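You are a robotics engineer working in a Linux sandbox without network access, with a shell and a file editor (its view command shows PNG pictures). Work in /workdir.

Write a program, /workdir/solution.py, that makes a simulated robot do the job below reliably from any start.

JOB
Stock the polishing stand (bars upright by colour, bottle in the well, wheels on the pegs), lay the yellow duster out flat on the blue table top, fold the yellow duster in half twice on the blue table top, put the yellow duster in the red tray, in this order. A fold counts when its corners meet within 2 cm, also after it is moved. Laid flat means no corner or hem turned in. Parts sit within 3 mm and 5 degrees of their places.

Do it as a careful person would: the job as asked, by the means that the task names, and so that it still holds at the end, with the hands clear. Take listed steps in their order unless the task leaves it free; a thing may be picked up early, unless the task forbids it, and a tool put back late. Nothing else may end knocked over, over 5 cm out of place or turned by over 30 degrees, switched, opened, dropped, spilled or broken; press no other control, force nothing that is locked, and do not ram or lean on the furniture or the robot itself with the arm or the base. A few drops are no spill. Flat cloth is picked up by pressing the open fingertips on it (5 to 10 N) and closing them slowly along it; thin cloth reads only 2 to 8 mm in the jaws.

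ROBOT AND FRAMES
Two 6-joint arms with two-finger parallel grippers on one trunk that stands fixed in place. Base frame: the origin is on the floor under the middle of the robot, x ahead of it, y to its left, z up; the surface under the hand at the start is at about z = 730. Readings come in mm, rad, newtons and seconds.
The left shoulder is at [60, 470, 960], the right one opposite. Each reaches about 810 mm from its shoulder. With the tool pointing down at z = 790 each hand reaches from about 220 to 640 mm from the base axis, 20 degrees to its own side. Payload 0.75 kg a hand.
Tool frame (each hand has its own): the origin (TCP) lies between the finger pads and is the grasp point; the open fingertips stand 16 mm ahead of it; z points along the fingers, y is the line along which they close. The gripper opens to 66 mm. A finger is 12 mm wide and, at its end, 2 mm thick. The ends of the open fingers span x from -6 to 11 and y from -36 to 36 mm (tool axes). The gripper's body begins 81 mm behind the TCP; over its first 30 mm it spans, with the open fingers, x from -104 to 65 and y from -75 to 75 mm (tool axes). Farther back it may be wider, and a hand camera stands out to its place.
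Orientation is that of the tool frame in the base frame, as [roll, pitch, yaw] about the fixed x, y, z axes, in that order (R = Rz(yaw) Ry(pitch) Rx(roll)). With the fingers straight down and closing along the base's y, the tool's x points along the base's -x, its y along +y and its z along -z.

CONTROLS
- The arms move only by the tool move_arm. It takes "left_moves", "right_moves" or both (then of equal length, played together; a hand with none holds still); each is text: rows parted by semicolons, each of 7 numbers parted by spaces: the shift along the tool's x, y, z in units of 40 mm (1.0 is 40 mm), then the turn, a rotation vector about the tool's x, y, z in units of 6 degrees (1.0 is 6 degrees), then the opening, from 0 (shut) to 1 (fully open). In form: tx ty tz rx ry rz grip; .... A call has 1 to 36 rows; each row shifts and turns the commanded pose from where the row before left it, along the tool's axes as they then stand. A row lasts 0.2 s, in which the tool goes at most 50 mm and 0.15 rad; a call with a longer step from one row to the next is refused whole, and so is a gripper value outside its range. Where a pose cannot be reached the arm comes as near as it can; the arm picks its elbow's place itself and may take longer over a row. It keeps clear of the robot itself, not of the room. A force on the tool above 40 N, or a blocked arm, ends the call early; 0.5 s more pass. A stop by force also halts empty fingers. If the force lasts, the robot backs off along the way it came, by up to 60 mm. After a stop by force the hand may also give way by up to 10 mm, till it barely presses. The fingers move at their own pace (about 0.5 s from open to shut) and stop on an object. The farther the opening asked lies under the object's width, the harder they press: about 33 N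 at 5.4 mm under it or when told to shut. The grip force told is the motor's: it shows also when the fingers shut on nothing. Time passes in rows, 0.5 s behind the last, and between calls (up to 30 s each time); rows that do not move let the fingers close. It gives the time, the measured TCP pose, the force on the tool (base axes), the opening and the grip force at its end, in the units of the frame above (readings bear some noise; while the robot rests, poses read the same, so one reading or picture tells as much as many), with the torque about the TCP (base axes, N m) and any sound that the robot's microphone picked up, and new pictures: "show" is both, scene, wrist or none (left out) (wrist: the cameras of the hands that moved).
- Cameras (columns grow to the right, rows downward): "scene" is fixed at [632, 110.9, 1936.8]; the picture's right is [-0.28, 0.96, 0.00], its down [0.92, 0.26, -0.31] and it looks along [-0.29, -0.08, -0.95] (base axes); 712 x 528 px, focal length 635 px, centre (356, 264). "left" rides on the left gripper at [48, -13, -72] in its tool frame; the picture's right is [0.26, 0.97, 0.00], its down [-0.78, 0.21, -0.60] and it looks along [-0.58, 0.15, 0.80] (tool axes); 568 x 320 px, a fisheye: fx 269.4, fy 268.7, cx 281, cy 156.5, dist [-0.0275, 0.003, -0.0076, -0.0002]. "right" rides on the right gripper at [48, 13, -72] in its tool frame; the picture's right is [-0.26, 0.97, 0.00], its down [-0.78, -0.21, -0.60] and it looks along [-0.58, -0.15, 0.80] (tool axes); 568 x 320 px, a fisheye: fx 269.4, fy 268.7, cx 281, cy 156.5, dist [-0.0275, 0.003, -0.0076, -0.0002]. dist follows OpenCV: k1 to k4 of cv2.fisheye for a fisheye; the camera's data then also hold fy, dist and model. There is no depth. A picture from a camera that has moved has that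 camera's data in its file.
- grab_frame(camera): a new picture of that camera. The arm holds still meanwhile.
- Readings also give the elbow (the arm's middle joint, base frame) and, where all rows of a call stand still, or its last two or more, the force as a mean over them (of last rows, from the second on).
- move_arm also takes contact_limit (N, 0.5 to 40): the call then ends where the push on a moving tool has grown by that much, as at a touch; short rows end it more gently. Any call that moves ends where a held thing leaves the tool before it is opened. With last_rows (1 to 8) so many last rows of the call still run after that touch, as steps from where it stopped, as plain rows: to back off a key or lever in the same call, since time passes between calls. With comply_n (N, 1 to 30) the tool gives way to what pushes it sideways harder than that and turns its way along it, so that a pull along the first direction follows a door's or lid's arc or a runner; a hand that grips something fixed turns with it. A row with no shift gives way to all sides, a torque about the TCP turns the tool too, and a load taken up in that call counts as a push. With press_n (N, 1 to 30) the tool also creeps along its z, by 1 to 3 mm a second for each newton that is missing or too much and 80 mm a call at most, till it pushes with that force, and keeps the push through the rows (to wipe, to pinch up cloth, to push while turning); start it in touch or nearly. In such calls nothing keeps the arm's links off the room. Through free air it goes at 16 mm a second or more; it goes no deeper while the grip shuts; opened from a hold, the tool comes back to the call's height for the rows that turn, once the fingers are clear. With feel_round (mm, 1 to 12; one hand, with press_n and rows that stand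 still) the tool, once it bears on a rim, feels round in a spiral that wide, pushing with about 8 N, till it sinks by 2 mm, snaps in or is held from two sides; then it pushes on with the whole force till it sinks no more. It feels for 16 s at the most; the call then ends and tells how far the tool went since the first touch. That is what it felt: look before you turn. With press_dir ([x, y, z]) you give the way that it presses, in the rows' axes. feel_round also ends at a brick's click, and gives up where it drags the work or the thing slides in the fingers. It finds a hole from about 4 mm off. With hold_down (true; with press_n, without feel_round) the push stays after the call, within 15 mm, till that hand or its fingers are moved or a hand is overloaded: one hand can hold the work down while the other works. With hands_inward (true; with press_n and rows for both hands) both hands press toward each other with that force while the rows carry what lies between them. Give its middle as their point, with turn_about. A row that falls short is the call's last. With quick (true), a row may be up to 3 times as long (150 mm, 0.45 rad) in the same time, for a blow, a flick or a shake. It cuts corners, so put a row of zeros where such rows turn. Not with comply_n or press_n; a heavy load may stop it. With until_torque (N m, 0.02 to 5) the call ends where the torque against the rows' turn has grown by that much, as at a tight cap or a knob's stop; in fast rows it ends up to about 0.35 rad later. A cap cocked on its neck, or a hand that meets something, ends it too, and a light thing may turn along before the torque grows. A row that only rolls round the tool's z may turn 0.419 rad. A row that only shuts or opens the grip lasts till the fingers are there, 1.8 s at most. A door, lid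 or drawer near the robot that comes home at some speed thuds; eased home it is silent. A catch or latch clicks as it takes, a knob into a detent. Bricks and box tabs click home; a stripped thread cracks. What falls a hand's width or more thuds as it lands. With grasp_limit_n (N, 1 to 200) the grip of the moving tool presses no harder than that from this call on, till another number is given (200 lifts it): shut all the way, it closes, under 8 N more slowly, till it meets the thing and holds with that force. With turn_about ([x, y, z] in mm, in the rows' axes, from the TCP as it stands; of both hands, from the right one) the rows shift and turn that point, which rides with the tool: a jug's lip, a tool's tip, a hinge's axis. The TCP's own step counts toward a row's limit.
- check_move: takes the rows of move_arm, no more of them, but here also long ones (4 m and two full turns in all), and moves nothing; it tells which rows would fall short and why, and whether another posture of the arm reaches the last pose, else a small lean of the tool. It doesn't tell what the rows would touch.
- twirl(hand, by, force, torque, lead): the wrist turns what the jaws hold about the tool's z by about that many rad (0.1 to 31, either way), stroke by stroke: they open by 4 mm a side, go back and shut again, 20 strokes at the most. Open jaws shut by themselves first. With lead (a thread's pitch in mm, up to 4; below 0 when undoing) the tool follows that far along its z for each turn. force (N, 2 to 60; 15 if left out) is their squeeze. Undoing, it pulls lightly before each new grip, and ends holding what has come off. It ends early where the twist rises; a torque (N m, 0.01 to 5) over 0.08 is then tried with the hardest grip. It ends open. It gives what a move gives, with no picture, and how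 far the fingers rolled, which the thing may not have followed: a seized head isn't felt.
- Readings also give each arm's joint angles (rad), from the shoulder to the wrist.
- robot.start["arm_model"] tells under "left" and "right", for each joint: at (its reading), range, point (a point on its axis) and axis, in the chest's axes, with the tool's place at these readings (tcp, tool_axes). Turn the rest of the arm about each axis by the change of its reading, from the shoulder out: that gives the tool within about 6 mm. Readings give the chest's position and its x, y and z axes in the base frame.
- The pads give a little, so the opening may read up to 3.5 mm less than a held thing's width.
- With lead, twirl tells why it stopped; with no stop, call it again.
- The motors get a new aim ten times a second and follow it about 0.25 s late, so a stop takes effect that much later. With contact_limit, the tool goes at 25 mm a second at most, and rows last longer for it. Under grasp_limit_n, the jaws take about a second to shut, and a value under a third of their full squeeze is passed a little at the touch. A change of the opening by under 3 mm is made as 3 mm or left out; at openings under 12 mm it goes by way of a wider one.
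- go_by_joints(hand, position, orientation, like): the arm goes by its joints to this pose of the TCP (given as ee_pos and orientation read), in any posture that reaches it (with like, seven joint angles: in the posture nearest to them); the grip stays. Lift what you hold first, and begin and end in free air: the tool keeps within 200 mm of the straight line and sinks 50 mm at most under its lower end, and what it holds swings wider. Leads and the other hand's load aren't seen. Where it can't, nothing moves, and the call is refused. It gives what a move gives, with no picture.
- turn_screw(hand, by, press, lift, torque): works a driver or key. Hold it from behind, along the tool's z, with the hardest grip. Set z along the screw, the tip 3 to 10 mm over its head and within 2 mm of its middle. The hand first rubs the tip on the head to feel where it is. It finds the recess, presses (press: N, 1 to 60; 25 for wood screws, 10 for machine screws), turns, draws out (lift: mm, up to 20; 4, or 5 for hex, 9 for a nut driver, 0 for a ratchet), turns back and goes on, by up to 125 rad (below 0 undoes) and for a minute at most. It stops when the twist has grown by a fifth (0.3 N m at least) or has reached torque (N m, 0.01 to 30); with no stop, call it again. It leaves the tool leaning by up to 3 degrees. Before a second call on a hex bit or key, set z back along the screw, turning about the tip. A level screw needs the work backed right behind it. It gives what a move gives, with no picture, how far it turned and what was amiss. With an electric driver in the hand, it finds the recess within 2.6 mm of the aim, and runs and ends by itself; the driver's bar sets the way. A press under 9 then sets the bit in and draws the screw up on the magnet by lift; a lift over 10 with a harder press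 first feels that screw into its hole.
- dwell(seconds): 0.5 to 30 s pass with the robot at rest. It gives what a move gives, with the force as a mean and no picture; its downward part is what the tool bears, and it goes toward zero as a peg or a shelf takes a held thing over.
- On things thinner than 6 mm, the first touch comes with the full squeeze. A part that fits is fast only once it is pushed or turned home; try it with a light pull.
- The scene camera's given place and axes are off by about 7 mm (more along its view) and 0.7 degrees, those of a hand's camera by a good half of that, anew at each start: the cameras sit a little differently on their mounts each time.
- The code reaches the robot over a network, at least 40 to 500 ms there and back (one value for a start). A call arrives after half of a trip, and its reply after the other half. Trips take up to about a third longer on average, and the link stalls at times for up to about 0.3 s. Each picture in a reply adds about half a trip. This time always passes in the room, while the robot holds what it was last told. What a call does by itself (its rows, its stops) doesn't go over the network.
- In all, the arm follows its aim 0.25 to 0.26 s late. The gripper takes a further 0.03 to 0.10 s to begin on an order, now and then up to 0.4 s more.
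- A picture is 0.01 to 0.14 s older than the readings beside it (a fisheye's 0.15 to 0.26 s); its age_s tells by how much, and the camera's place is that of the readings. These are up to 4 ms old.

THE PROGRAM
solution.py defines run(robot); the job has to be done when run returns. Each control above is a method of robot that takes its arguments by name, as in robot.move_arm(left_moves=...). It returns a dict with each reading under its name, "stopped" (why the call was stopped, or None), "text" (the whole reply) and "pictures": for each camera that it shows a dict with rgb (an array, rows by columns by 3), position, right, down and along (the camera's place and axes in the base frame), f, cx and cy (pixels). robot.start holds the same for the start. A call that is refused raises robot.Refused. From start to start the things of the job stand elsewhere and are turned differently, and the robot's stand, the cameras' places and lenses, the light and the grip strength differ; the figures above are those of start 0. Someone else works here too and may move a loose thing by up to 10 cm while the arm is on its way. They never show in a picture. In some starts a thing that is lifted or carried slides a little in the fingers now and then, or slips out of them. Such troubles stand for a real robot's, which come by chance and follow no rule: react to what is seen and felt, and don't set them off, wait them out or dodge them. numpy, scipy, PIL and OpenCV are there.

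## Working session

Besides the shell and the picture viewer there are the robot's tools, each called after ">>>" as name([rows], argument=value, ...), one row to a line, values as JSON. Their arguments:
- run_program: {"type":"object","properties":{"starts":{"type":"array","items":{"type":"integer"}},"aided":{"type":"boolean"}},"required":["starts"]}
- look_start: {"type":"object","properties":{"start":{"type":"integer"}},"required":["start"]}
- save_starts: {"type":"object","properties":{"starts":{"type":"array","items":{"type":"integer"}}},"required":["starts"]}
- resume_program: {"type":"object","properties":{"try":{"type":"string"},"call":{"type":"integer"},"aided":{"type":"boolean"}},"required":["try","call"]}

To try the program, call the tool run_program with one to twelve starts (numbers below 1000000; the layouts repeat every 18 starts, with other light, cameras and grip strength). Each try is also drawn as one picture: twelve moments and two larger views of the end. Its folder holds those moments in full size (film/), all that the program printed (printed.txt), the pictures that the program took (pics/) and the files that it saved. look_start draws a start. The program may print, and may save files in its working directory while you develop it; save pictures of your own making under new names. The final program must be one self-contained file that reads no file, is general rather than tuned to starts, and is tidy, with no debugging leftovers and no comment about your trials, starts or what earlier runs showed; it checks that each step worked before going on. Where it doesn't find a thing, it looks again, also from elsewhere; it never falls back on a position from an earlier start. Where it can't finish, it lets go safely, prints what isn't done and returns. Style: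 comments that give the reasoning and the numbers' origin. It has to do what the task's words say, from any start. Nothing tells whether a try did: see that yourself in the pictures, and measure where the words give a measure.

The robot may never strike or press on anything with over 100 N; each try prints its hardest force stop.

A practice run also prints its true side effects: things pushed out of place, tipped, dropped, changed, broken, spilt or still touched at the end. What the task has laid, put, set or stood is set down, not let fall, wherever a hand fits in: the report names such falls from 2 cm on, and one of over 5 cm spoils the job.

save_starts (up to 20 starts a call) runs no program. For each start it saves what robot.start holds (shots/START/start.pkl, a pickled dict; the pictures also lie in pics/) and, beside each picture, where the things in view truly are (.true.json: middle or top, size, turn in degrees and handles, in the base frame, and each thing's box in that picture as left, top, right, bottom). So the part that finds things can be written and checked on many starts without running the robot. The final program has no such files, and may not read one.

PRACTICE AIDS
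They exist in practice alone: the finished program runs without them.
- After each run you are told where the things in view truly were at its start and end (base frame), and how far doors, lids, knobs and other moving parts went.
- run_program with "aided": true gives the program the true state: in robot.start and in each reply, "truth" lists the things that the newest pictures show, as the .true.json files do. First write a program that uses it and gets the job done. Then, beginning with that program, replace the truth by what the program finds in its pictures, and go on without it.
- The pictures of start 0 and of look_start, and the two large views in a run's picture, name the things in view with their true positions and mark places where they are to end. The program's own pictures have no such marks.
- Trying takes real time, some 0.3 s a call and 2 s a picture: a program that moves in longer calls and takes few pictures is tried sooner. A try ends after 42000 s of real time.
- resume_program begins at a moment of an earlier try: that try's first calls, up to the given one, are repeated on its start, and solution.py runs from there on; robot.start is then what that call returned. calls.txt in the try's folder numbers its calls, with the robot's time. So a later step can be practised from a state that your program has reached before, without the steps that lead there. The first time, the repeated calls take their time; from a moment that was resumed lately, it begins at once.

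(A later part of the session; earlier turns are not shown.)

```bash
cd /workdir; ls runs | tail -3; for r in $(ls runs | tail -2); do echo == $r; cut -c1-200 runs/$r/out.txt; done
```

```text
013_start7
014_start0
015_start3
== 014_start0
[0 0s 324w] resumed /workdir/runs/013_start0/ck199.pkl 0.37
[200 430s 325w] empty 0.00 0.00
[201 431s 326w] empty 0.00 0.00
[202 431s 327w] start CLOTH [[527, 59, 1], [508, -37, 3], [458, 104, 69], [561, 197, 1]] sides [98, 164, 155, 142] top 69.00 open 0.30
[202 431s 327w]    widths 0.00 0.00 tips [271.4 639.1 951.9] [ 274.8 -637.8  952.3]
[206 442s 339w] pressed left [ 3.1 -0.5  4. ] [-8.9  4.4 10.8]
[207 450s 371w] pinched left [6.3 1.8 3.8] [-3.4  1.   8.9] 2.60
[210 459s 405w] hung CLOTH [[297, -14, 123], [392, -93, 51], [326, -45, 210], [351, -46, 348]] sides [143, 179, 140, 234] top 411.00 open 0.14
[210 459s 405w]    widths 2.40 0.00 tips [ 328.9  -58.3 1123.4] [ 275.8 -638.7  954.9]
[212 466s 427w] trailed CLOTH [[265, 166, -94], [382, 6, 1], [297, 138, 2], [336, 361, 27]] sides [220, 157, 228, 240] top 72.00 open 0.57
[212 466s 427w]    widths 2.40 0.00 tips [325.7 332.8 791.4] [ 275.9 -638.6  955.5]
[212 466s 427w] CHECKPOINT 
[212 466s 427w] length 329.14 [375.9   7.5]
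[218 480s 460w] pressed right [2.9 3.6 4.7] [-1.1 -2.3  8.5]
[219 489s 494w] pinched right [2.5 6.7 4.5] [1.4 3.9 9.2] 2.60
[220 489s 497w] pinched CLOTH [[248, 159, -95], [370, 23, 4], [302, 137, 2], [332, 362, 24]] sides [208, 133, 228, 250] top 71.00 open 0.55
[220 489s 497w]    widths 2.40 2.60 tips [323.3 334.1 788.9] [376.4  36.4 734.4]
[220 489s 497w] CHECKPOINT 
[222 493s 513w] hoisted CLOTH [[312, 77, 27], [292, -83, 230], [394, 103, 55], [321, 259, 200]] sides [259, 275, 225, 251] top 238.00 open 0.33
[222 493s 513w]    widths 2.40 2.60 tips [300.5 229.9 960. ] [297.4 -71.1 956.6]
[223 498s 525w] stretch 332.50 [ 5.7 -5.9  0.8] [ 1.9  1.4 -2.9]
[224 502s 537w] stretch 346.66 [ 5.2 -6.5 -0.1] [ 1.9  4.  -1.8]
[225 502s 539w] stretched CLOTH [[261, 105, 58], [291, -81, 233], [360, 134, 62], [307, 301, 196]] sides [257, 283, 221, 244] top 244.00 open 0.35
[225 502s 539w]    widths 2.60 2.60 tips [300.1 277.1 965.9] [296.5 -69.5 960.2]
[225 502s 539w] CHECKPOINT 
[228 508s 560w] laid CLOTH [[278, 75, 5], [475, -90, 16], [429, 61, 1], [462, 269, 32]] sides [257, 159, 213, 269] top 32.00 open 0.53
[228 508s 560w]    widths 2.40 2.60 tips [482.2 249.9 742.2] [483.3 -81.8 742.2]
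[228 508s 560w] CHECKPOINT 
[232 518s 587w] released CLOTH [[278, 74, 4], [476, -91, 15], [428, 58, 1], [466, 272, 25]] sides [258, 157, 219, 274] top 25.00 open 0.53
[232 518s 587w]    widths 30.40 2.60 tips [273.9 635.6 959. ] [484.6 -81.6 741.6]
[232 518s 587w] CHECKPOINT 
== 015_start3
[0 0s 302w] resumed /workdir/runs/013_start3/ck207.pkl 0.39
[208 417s 303w] empty 0.00 0.00
[209 418s 304w] empty 0.00 0.00
[210 418s 304w] start CLOTH [[549, 229, 1], [515, 124, 3], [478, 260, 34], [602, 371, 1]] sides [110, 144, 170, 152] top 45.00 open 0.30
[210 418s 304w]    widths 0.00 0.00 tips [282.2 640.5 950.4] [ 270.  -638.5  948.5]
[214 429s 319w] pressed left [ 2.5 -0.4  6.2] [-9.1  2.1  9.4]
[215 438s 344w] pinched left [ 2.8 -2.   6. ] [-0.6  0.4  9.1] 2.20
[215 438s 344w] CARRY TIGHT left -0.38 0.05
[218 446s 367w] hung CLOTH [[326, 115, 118], [299, 47, 95], [368, 139, 247], [356, 122, 309]] sides [77, 191, 65, 193] top 414.00 open 0.13
[218 446s 367w]    widths 2.00 0.00 tips [ 321.4  109.7 1130.5] [ 271.  -639.4  949.4]
[220 453s 388w] trailed CLOTH [[348, 265, 8], [330, 166, 1], [305, 442, 1], [344, 435, 19]] sides [101, 277, 44, 170] top 64.00 open 0.41
[220 453s 388w]    widths 2.00 0.00 tips [335.2 476.7 783. ] [ 270.9 -639.6  949.5]
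[220 453s 388w] CHECKPOINT 
[220 453s 388w] length 308.56 [331.3 168.2]
[222 459s 404w] Traceback (most recent call last):
  File "solution.py", line 1668, in run
    w.pinch(R, w.pinch_pose(R, inset(o, tip)))
    ~~~~~~~^^^^^^^^^^^^^^^^^^^^^^^^^^^^^^^^^^^
  File "solution.py", line 1559, in pinch
    self.fly(arm, hovering(pose, 75), opening=SPAN)
                  ~~~~~~~~^^^^^^^^^^
  File "solution.py", line 1179, in hovering
    tips = tool((TIP_X, 0, TIP))[2] - TABLE_Z
           ~~~~^^^^^^^^^^^^^^^^^
TypeError: 'NoneType' object is not callable
```

```bash
cd /workdir && cat > dev/sv.py <<'EOF'
"""python3 dev/sv.py cols run:num ... : top-view crops (scene) or raw wrist pictures, with true corners marked"""
import sys; sys.path.insert(0,'/workdir/dev')
from off import *
def topview(v,res=1.2,h=2,marks=True):
    tx,ty=v.d['given']['table'][:2]; x0=max(320,tx-160)
    xs=np.arange(x0-130,x0+300,res); ys=np.arange(ty-230,ty+330,res)
    P=np.stack([*np.meshgrid(xs,ys,indexing='ij'),np.full((len(xs),len(ys)),730.+h)],-1)
    px=v.project(P).astype(np.float32)
    im=cv2.remap(v.rgb.astype(np.uint8),px[...,0],px[...,1],cv2.INTER_CUBIC)
    if marks:
        for t in v.truth or []:
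            if t['name']=='yellow duster':
                for k,c in enumerate(t['own_corners']):
                    q=v.lift(v.project(np.array(c)),h); u=(int((q[1]-ys[0])/res),int((q[0]-xs[0])/res))
                    cv2.circle(im,u,2,(255,0,255),-1); cv2.putText(im,str(k),(u[0]+4,u[1]-3),0,.4,(255,0,255),1)
    return im
if __name__=='__main__':
    ims=[];labels=[]
    for a in sys.argv[2:]:
        run,nums=a.split(':'); d=glob.glob('/workdir/runs/%s*'%run)[0]
        fs=sorted(glob.glob(d+'/v*.pkl')) if nums=='all' else [d+'/v%03d.pkl'%int(n) for n in nums.split(',')]
        for f in fs:
            v=load(f); labels.append(run+' '+f[-7:-4])
            ims.append(topview(v) if v.name=='scene' else cv2.resize(img(v),None,fx=.82,fy=.82,interpolation=cv2.INTER_AREA))
    show(ims,int(sys.argv[1]),1,labels)
EOF
python3 dev/sv.py 4 014:202,212,214,220,225,228,232 015:210,220,222
```

```text
(no output)
```

View /workdir/v/a.png

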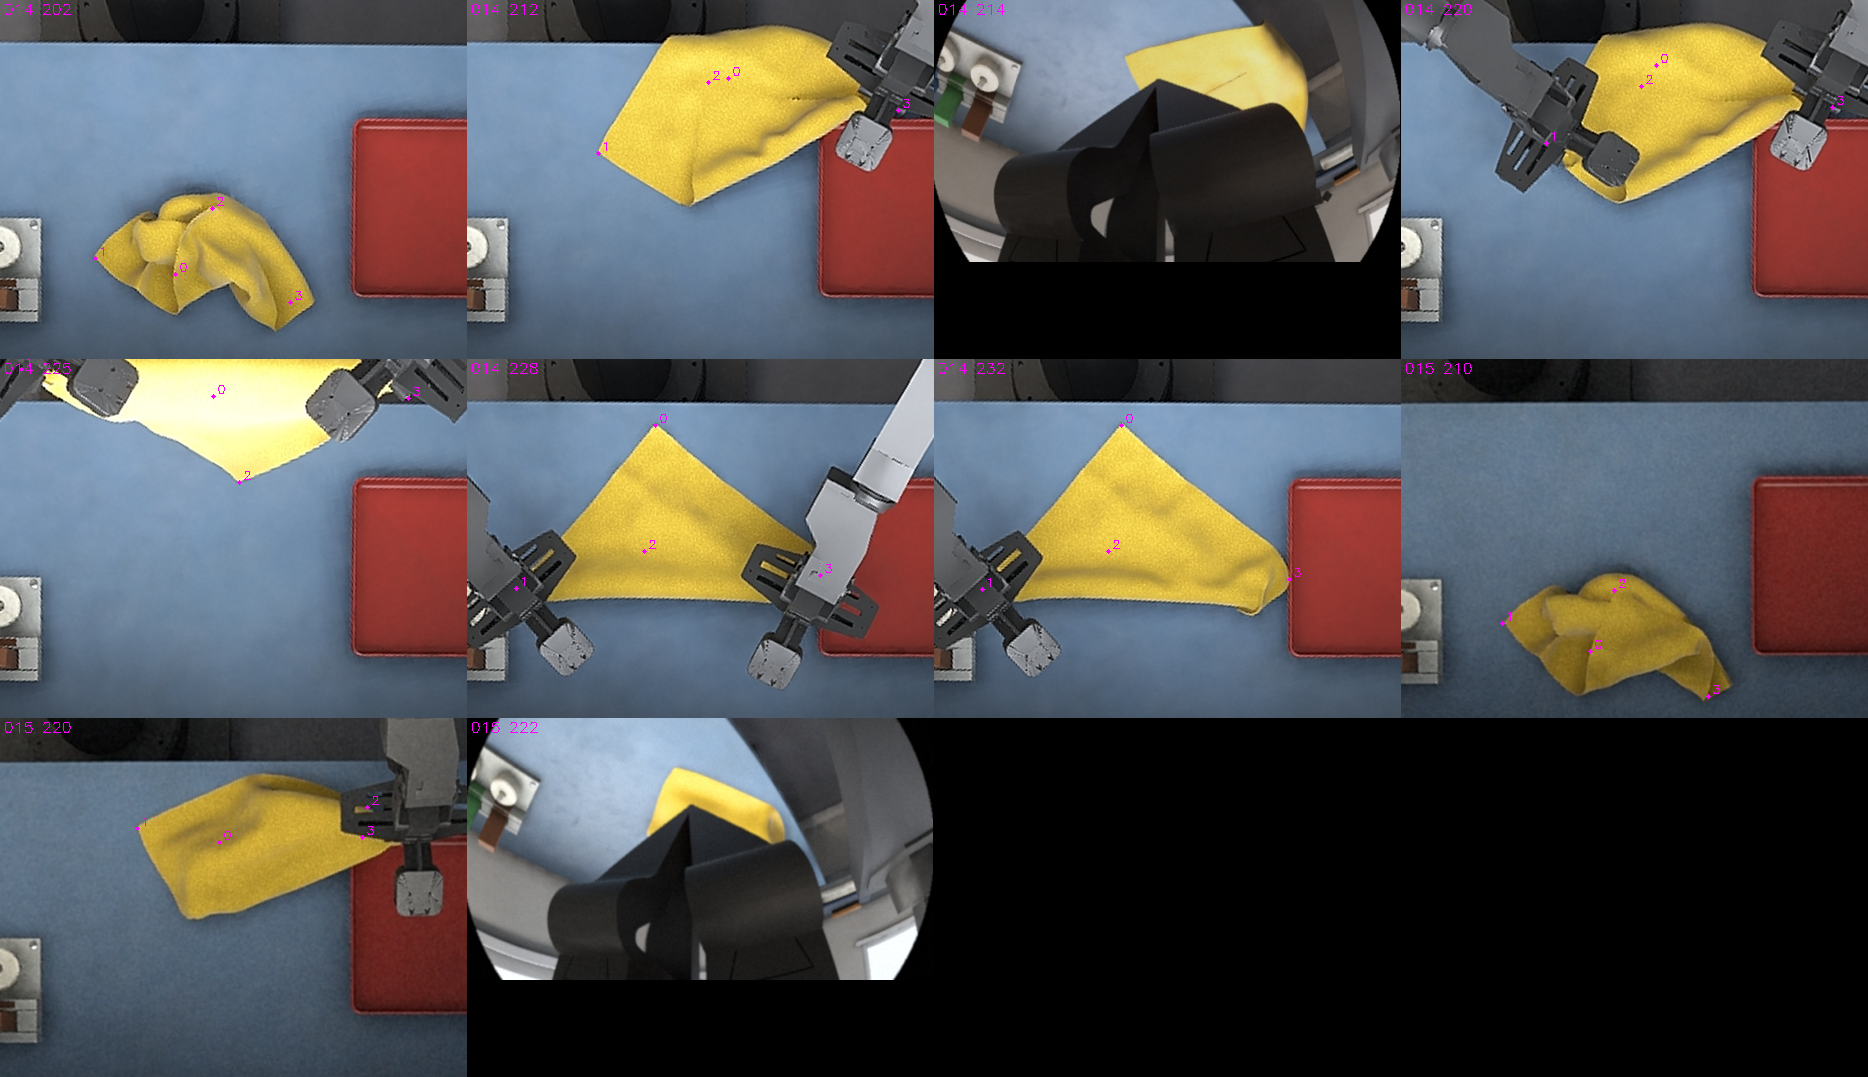

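```bash
cd /workdir
cat > src/55_cloth.py <<'EOF'
# ---------------------------------------------------------------- seeing the duster

SIDE = 270.0                            # of the square duster, measured in pictures of it lying flat
STEP = 2.0


def cross(a, b):
    return a[..., 0] * b[..., 1] - a[..., 1] * b[..., 0]


class Corner:
    """A point of the outline with the directions of the two borders that leave it."""

    def __init__(self, point, legs, bow):
        self.point, self.legs, self.bow = point, legs, bow
        self.inward = unit(legs[0] + legs[1])
        self.angle = np.arccos(np.clip(legs[0] @ legs[1], -1, 1))

    @property
    def square(self):
        """Like the duster's own corner when it lies flat: straight hems at a right angle."""
        return abs(self.angle - np.pi / 2) < 13 * DEG and self.bow < 2.5

    def inside(self, depth):
        return self.point + depth * self.inward


class Cloth:
    """The duster's outline on the table, counterclockwise, with a point every STEP mm."""

    def __init__(self, view, blob, height):
        self.view = view
        contours = cv2.findContours(blob.astype(np.uint8), cv2.RETR_EXTERNAL, cv2.CHAIN_APPROX_NONE)[0]
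        pixels = gaussian_filter1d(max(contours, key=len)[:, 0].astype(float), 1.0, axis=0, mode="wrap")
        pixels = self.on_edge(pixels)
        points = view.lift(pixels, height)[:, :2]
        if cross(points, np.roll(points, -1, 0)).sum() < 0:
            points = points[::-1]
        along = np.r_[0, np.cumsum(norm(points - np.roll(points, -1, 0)))]
        self.outline = np.array([np.interp(np.arange(0, along[-1], STEP), along[:-1], axis) for axis in points.T]).T
        self.area = cross(points, np.roll(points, -1, 0)).sum() / 2
        self.middle = view.lift(mask_pixels(blob).mean(0), height)[:2]
        pixels = view.project(np.c_[self.outline, np.full(len(self.outline), TABLE_Z + height)])
        columns, rows = np.rint(pixels).astype(int).T
        self.free = view.shows(pixels) & grown(view.clear, -3)[rows.clip(0, blob.shape[0] - 1),
                                                               columns.clip(0, blob.shape[1] - 1)]

    def on_edge(self, pixels):
        """Move border pixels to where the colour is half way from yellow to its surroundings."""
        along = unit(np.roll(pixels, -2, 0) - np.roll(pixels, 2, 0))
        normals, offsets = np.c_[-along[:, 1], along[:, 0]], np.arange(-3, 3.1, 0.5)
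        yellow = self.view.colours(pixels[:, None] + offsets[:, None] * normals[:, None]) @ (1.0, 0.3, -1.0)
        change = np.diff(yellow, axis=1) ** 2
        shift = change @ (offsets[1:] - 0.25) / (change.sum(1) + 1e-6)
        return pixels + gaussian_filter1d(shift, 1.0, mode="wrap")[:, None] * normals

    def corners(self):
        """The outline's convex bends, sharpest first."""
        points, span = self.outline, int(30 / STEP)
        back, ahead = unit(np.roll(points, span, 0) - points), unit(np.roll(points, -span, 0) - points)
        angles = np.arctan2(cross(ahead, back), np.sum(ahead * back, 1)) % (2 * np.pi)
        found = []
        for k in np.argsort(angles):
            around = np.arange(k - span, k + span + 1) % len(points)
            if angles[k] > 140 * DEG or angles[around].min() < angles[k] or not self.free[around[5:-5]].all():
                continue
            lines, bow = [], 0.0
            for side in (1, -1):
                leg = (k + side * np.arange(int(8 / STEP), int(60 / STEP))) % len(points)
                leg = points[leg[self.free[leg]]] if self.free[leg].sum() > 8 else points[leg]
                axes = np.linalg.svd(leg - leg.mean(0))[2]
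                lines.append((leg.mean(0), axes[0] * np.sign(axes[0] @ (leg.mean(0) - points[k]))))
                bow = max(bow, np.abs((leg - leg.mean(0)) @ axes[1]).max())
            (a, u), (b, v) = lines
            meet = a + u * cross(b - a, v) / (cross(u, v) + 1e-9)
            blunt = norm(meet - points[k])
            found.append(Corner(meet if blunt < 8 else points[k], (u, v), max(bow, blunt / 3)))
        return found

    def rectangle(self):
        """Corners of the rectangle along whose sides most of the outline runs, counterclockwise."""
        points = self.outline[self.free]
        (x, y), size, angle = cv2.minAreaRect(points.astype(np.float32))

        def misses(v):
            local = np.abs((points - v[:2]) @ rot_z(v[2])[:2, :2])
            return (local - v[3:]).max(1)

        v = least_squares(misses, [x, y, angle * DEG, size[0] / 2, size[1] / 2], loss="cauchy",
                          f_scale=2.0, x_scale=[1, 1, 0.01, 1, 1]).x
        return v[:2] + (v[3:] * [(1, 1), (-1, 1), (-1, -1), (1, -1)]) @ rot_z(v[2])[:2, :2].T

    def shortfall(self, corners):
        """How far the outline stays from the worst of these corners."""
        return max(norm(self.outline - corner).min() for corner in corners)


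def sides_of(corners):
    return norm(corners - np.roll(corners, -1, 0))


def cloth_in(view, height=2.0):
    """The duster as a picture shows it, taken to lie so high over the table; None if it doesn't show."""
    found = blobs(grown(grown(view.painted("yellow"), 2), -2), 300)
    return Cloth(view, found[0], height) if found else None
EOF
sed -i 's/from scipy.ndimage import map_coordinates/from scipy.ndimage import gaussian_filter1d, map_coordinates/' src/00_head.py
cat > src/60_hands.py <<'EOF'
# ---------------------------------------------------------------- pinching and carrying cloth

PINCH = np.array([TIP_X, 0.0, TIP])     # where the fingertips meet, in the tool frame
SPAN = 36.0                             # the opening with which a pinch begins
CARRY_LEANS = np.arange(-24, 70, 3) * DEG


def tips_at(point, heading, lean):
    R = hand_turn(heading, lean)
    return Pose(point - R @ PINCH, R)


def tips(arm):
    return arm.pose(PINCH)


def holding(arm):
    return 0.8 < arm.width < 16         # empty jaws read 0, a pinch of the duster 2 and more


def bearing(arm, point):
    """The heading from the shoulder to a point: leaning this way lengthens the reach most."""
    return np.arctan2(point[1] - arm.shoulder[1], point[0] - arm.shoulder[0])


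def attitude(pose):
    """Heading and lean, as hand_turn takes them."""
    heading = np.arctan2(-pose.R[0, 1], pose.R[1, 1])
    return heading, np.arctan2(pose.R[:, 2] @ rot_z(heading)[:, 0], -pose.R[2, 2])


class Pincher(Stocker):

    def carried(self, arm, points, heading=None):
        """Poses that take the fingertips through the points. The hand ends turned to `heading`, or else
        in line with the arm, and it leans as little as its reach and the things around it allow."""
        first, lean = attitude(arm.pose)
        last = 0.0 if heading is None else wrap(heading - bearing(arm, points[-1]))
        offs = np.linspace(wrap(first - bearing(arm, tips(arm))), last, len(points) + 1)[1:]
        columns, body = self.obstacles(), hand_points(8)
        change = np.abs(CARRY_LEANS - CARRY_LEANS[:, None])
        change += 99 * (change > 7 * DEG)
        totals, options, choices = 9 * np.abs(CARRY_LEANS - lean), [], []
        for point, off in zip(points, offs):
            poses = [tips_at(point, bearing(arm, point) + off, lean) for lean in CARRY_LEANS]
            costs = 0.3 * np.abs(CARRY_LEANS) + [100 * max(0.0, 0.05 - arm.room(pose))
                                                 + 0.3 * max(0.0, 15 - columns.clearance(pose(body))) for pose in poses]
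            options.append(poses)
            choices.append((totals + change).argmin(1))
            totals = (totals + change).min(1) + costs
        path, k = [], totals.argmin()
        for poses, choice in zip(options[::-1], choices[::-1]):
            path.insert(0, poses[k])
            k = choice[k]
        gap, room = min(columns.clearance(pose(body)) for pose in path), min(arm.room(pose) for pose in path)
        if gap < 8 or room < 0: note("CARRY TIGHT", arm.name, gap, room)
        return path

    def carry(self, ways, speed=22.0, headings=None):
        """Take the fingertips along {arm: way points}; the hands pass their way points together."""
        ways = {arm: np.array([tips(arm), *points]) for arm, points in ways.items()}
        lengths = np.r_[0, np.cumsum(np.max([norm(np.diff(way, axis=0)) for way in ways.values()], 0) + 1e-3)]
        marks = lengths[-1] * eased(lengths[-1] / speed)
        self.play({arm: self.carried(arm, np.array([np.interp(marks, lengths, axis) for axis in way.T]).T,
                                     (headings or {}).get(arm)) for arm, way in ways.items()})

    def pinch_pose(self, arm, spot, heading=None, give=np.pi):
        """The best pose for pinching at a spot, within `give` of a heading either way round; or None."""
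        columns, points, point = self.obstacles(), hand_points(SPAN), at(spot, 0)
        best = None, -np.inf
        for off, lean in itertools.product(np.arange(-90, 91, 10) * DEG, np.arange(-25, 46, 5) * DEG):
            yaw = bearing(arm, point) + off
            miss = 0.0 if heading is None else abs(wrap(yaw - heading, np.pi))
            pose = tips_at(point, yaw, lean)
            if miss > give or min(arm.room(pose), arm.room(hovering(pose, 75))) < 0.02:
                continue
            gap = min(columns.clearance(way(points)) for way in (pose, hovering(pose, 75)))
            merit = min(gap, 20) / 20 - 2 * abs(lean) - miss - 0.25 * abs(off)
            if gap > 4 and merit > best[1]:
                best = pose, merit
        return best[0]

    def pinch(self, arm, pose, shift=np.zeros(3)):
        """Press the open fingertips on the table at a pose and close them, going by `shift` meanwhile."""
        self.fly(arm, hovering(pose, 75), opening=SPAN)
        self.go(arm, hovering(pose, 18), speed=15)
        self.play({arm: [pose.raised(9)]})
        self.press(arm, 6, 8)
        here = arm.pose
        note("pressed", arm.name, here.p - pose.p, arm.force, "lean", attitude(pose)[1] / DEG)
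        widths = np.array([30.0, 24.0, 18.0, 13.0, 0.0, 0.0])       # the jaws take no small steps under 12 mm
        self.play({arm: [here.moved((1 - width / SPAN) * shift) for width in widths]}, {arm: widths}, pressing=True,
                  press_n=6, press_dir=list(arm.aim_R.T @ -UP), grasp_limit_n=200)
        note("pinched", arm.name, arm.pose.p - pose.p, arm.force, arm.width)
        return holding(arm)

    def let_go(self, *arms):
        self.hold_still({arm: 24.0 for arm in arms}, 2)
        self.play({arm: line(arm.pose, hovering(arm.pose, FLIGHT), 15) for arm in arms})

    def tauten(self):
        """Draw the left hand away from the right till the cloth pulls. Returns how far apart they are."""
        arm = self.left
        for _ in range(3):
            apart = tips(arm) - tips(self.right)
            self.hold_still({arm: 0}, 10, press_n=4, press_dir=list(arm.aim_R.T @ unit(apart)))
            note("tauten", norm(apart), norm(tips(arm) - tips(self.right)), arm.force)
            if norm(tips(arm) - tips(self.right)) < norm(apart) + 18 or not (holding(arm) and holding(self.right)):
                break
        return norm(tips(arm) - tips(self.right))
EOF
cat > src/70_duster.py <<'EOF'
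# ---------------------------------------------------------------- spreading the duster

GRAB = 24.0                             # corners are pinched this far in from their points


class Spreader(Pincher):

    @property
    def bed(self):
        """The middle of the duster's place: between stand and tray, as near as platform and table allow."""
        near = max(PLATFORM_X + 78, self.table.p[0] - TABLE_HALF[0] + 30)
        stand = self.stand(box_points(*STAND_BOX))[:, 1].max()
        tray = self.tray(TRAY)[:, 1].min()
        # The right arm is the one that runs out of reach when the table stands far to the left.
        return np.array([near + SIDE / 2, np.clip(100.0, stand + SIDE / 2 + 25, (stand + tray) / 2)])

    def duster(self, height=2.0):
        for _ in range(3):
            cloth = cloth_in(self.look(), height)
            if cloth:
                return cloth
        raise Failed("the duster was not found")

    def both(self, middle, across, apart, *stations):
        """Way points for both hands, `apart` along `across`; a station is (ahead of `middle`, height)."""
        ahead = np.array([across[1], -across[0]])
        return {arm: [at(middle + side * apart / 2 * across + step * ahead, height) for step, height in stations]
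                for arm, side in ((self.left, 1), (self.right, -1))}

    def hoist(self, middle, across, step, height):
        """Lift what both hands hold till it hangs taut. Returns how far apart they are, 0 if one lost it."""
        apart = norm(tips(self.left) - tips(self.right))
        ways = self.both(middle, across, apart, (step, height))
        self.carry({arm: [(2 * tips(arm) + way[0]) / 3 + height / 4 * UP, way[0]] for arm, way in ways.items()})
        apart = self.tauten() if holding(self.left) and holding(self.right) else 0.0
        return apart if holding(self.left) and holding(self.right) else 0.0

    def trail(self):
        """Let the duster hang from the left hand and lay it down trailing. What hung lowest, one of its
        own corners, then lies flat at the far end. Returns that end."""
        x, y = self.bed
        start = np.array([x - 60, min(y - 150, -10.0)])
        self.carry({self.left: [tips(self.left) + 130 * UP, at(start, SIDE * np.sqrt(2) + 18)]})
        self.hold_still({self.left: 0}, 3)
        self.carry({self.left: [at(start + (50, 365), 70)]})
        cloth = self.duster()
        return max(cloth.corners(), key=lambda corner: norm(corner.point - tips(self.left)[:2]), default=None)

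    def take_diagonal(self, cloth):
        """Get one of the duster's own corners into the right hand, and a point across from it into the left."""
        ends = sorted(cloth.corners(), key=lambda corner: -norm(corner.point - cloth.middle))
        poses = [self.pinch_pose(self.left, end.inside(GRAB)) for end in ends] + [self.pinch_pose(self.left, cloth.middle)]
        pose = next((pose for pose in poses if pose), None)
        for _ in range(3):
            if not pose or not self.pinch(self.left, pose):
                return False
            end = self.trail()
            cloth_truth(self, "trailed")
            if not end or not holding(self.left):
                return False
            length = norm(end.point - tips(self.left)[:2])
            note("END", end.point, end.angle / DEG, end.bow, length)
            pose = self.pinch_pose(self.right, end.inside(GRAB))
            if pose and length > 0.95 * SIDE:
                return self.pinch(self.right, pose)
            self.let_go(self.left)
            pose = self.pinch_pose(self.left, end.inside(GRAB))
        return False

    def take_neighbour(self):
        """Lay the duster down from its diagonal, and move the left hand to a corner next to the right one's.

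        It hangs like a tent. Laid down forward, the front flap goes under and the back one lies flat.
        """
        across, middle = rot_z(-35 * DEG)[:2, 1], self.bed + (35, -5)
        apart = self.hoist(middle, across, -130, 235)
        cloth_truth(self, "tent")
        if not apart:
            return False
        self.carry(self.both(middle, across, apart - 15, (-130, 235), (-125, 135), (0, 25)))
        self.let_go(self.left)
        self.park(self.left)
        held = tips(self.right)[:2]

        def doubt(corner):
            to_hand = held - corner.point
            return (abs(norm(to_hand) - (SIDE - GRAB / 1.4)) / 25 + abs(corner.angle - np.pi / 2) / (20 * DEG)
                    + np.arccos(min(1.0, max(leg @ unit(to_hand) for leg in corner.legs))) / (20 * DEG))

        corners = sorted(self.duster().corners(), key=doubt)
        cloth_truth(self, "triangle")
        for corner in corners:
            note("APEX", corner.point, corner.angle / DEG, corner.bow, doubt(corner))
            pose = self.pinch_pose(self.left, corner.inside(GRAB))
            if pose and doubt(corner) < 3.5:
                return self.pinch(self.left, pose)
        return False

    def lay_out(self):
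        """Let the duster hang from two corners and lay it on its place, from the near edge to the far one."""
        across, edge = np.array([0.0, 1.0]), SIDE / 2
        apart = self.hoist(self.bed, across, -edge - 35, SIDE + 25)
        cloth_truth(self, "sheet")
        if apart:
            self.carry(self.both(self.bed, across, apart - 6, (-edge - 35, SIDE + 10), (-edge + 15, SIDE - 35),
                                 (edge - 65, 30), (edge - 20, 9)), speed=18)
            cloth_truth(self, "laid")

    def release(self):
        """Put down whatever the hands hold, and take them out of the picture."""
        low = [arm for arm in self.arms if holding(arm)]
        high = [arm for arm in low if tips(arm)[2] > TABLE_Z + 32]
        if high:
            self.carry({arm: [at(self.bed + (0, 100 * np.sign(arm.shoulder[1])), 20)] for arm in high})
        shut = [arm for arm in self.arms if arm.width < 16]
        if shut:
            self.let_go(*shut)
        self.park()
EOF
cat > dev/main_d2.py <<'EOF'
def run(robot):
    w = restore(Spreader, robot, resumed(robot))
    try:
        cloth = w.duster(); cloth_truth(w, 'start'); note('bed', w.bed)
        if w.take_diagonal(cloth):
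            checkpoint(w)
            if w.take_neighbour():
                checkpoint(w)
                w.lay_out()
        w.release()
        cloth = w.duster(); cloth_truth(w, 'end'); r = cloth.rectangle()
        note('RECT', r.tolist(), sides_of(r), cloth.shortfall(r), cloth.area ** .5); checkpoint(w)
    except Exception:
        note(traceback.format_exc())
EOF
python3 - <<'EOF'
p='/workdir/dev/debug.py'; s=open(p).read()
s=s.replace("def cloth_truth(w, tag=''):\n","def cloth_truth(w, tag=''):\n    if tag in ('tent', 'sheet', 'laid') or tag.endswith('!'): w.look()\n")
open(p,'w').write(s)
p='/workdir/src/30_world.py'; s=open(p).read()
s=s.replace("def note(*words):\n    pass","def note(*words):\n    pass\n\n\ncloth_truth = checkpoint = note")
open(p,'w').write(s)
EOF
python3 build.py dev/main_d2.py; cat > dev/t15.py <<'EOF'
from off import *
import time
for f in ('014_start0/v202','014_start0/v212','014_start0/v232','015_start3/v210','015_start3/v220'):
    v=load('/workdir/runs/%s.pkl'%f); t=time.time(); c=cloth_in(v); cs=c.corners(); r=c.rectangle()
    print(f,'%.2fs'%(time.time()-t),int(c.area),[t['own_corners'] for t in v.truth if t['name']=='yellow duster'][0])
    for k in cs: print('   ',k.point,'%.0f %.1f'%(k.angle/DEG,k.bow),k.square)
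EOF
cd dev && python3 t15.py
```

```text
014_start0/v202 0.02s 25142 [[527.0, 59.0, 731.0], [508.0, -37.0, 733.0], [458.0, 104.0, 799.0], [561.0, 197.0, 731.0]]
    [504.7 -44.1] 81 2.3 True
    [559.1 227. ] 98 1.4 True
    [596.8 177.3] 103 2.4 True
    [575.8  52.5] 111 1.7 False
    [456.7  12.4] 171 21.8 False
    [435.6  56.1] 161 8.5 False
014_start0/v212 0.03s 36616 [[265.0, 166.0, 636.0], [382.0, 6.0, 731.0], [297.0, 138.0, 732.0], [336.0, 361.0, 757.0]]
    [379.    2.9] 92 1.3 True
    [240.7  88.4] 122 1.2 False
    [446.  110.6] 122 1.0 False
014_start0/v232 0.02s 38700 [[278.0, 74.0, 734.0], [476.0, -91.0, 745.0], [428.0, 58.0, 731.0], [466.0, 272.0, 755.0]]
    [274.8  73.3] 88 0.9 True
    [502.4 235.2] 125 3.9 False
    [471.1 277.4] 102 4.3 False
015_start3/v210 0.02s 24746 [[549.0, 229.0, 731.0], [515.0, 124.0, 733.0], [478.0, 260.0, 764.0], [602.0, 371.0, 731.0]]
    [588.7 395.6] 63 6.6 False
    [512.3 119.8] 82 2.3 True
    [469.7 178.8] 152 7.8 False
    [602.8 207.7] 114 1.7 False
015_start3/v220 0.02s 29573 [[348.0, 265.0, 738.0], [330.0, 166.0, 731.0], [305.0, 442.0, 731.0], [344.0, 435.0, 749.0]]
    [326.9 163.2] 89 1.5 True
    [438.7 223.9] 108 1.5 False
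```

```bash
cd /workdir && ls && ls src dev && wc -l src/*.py
```

```text
build.py
dev
kin0.py
mont.py
pics
runs
shots
solution.py
src
start0
v
zoom.py
dev:
__pycache__
ba0.py
cam0.py
debug.py
emod.py
fing.py
kin0.py
lib.py
main_c1.py
main_c2.py
main_cal.py
main_d1.py
main_d2.py
main_fr.py
main_h.py
main_s1.py
main_w1.py
off.py
rect.py
rect2.py
replay.py
resume.txt
sfit.pkl
sfit.py
sv.py
t1.py
t10.py
t11.py
t12.py
t13.py
t14.py
t15.py
t2.py
t3.py
t4.py
t5.py
t6.py
t7.py
t8.py
t9.py
tri.py

src:
00_head.py
10_arm.py
20_vision.py
30_world.py
40_parts.py
45_room.py
50_stock.py
55_cloth.py
60_hands.py
70_duster.py
  102 src/00_head.py
  218 src/10_arm.py
  220 src/20_vision.py
  301 src/30_world.py
  216 src/40_parts.py
   77 src/45_room.py
  320 src/50_stock.py
  105 src/55_cloth.py
  110 src/60_hands.py
  118 src/70_duster.py
 1787 total
```

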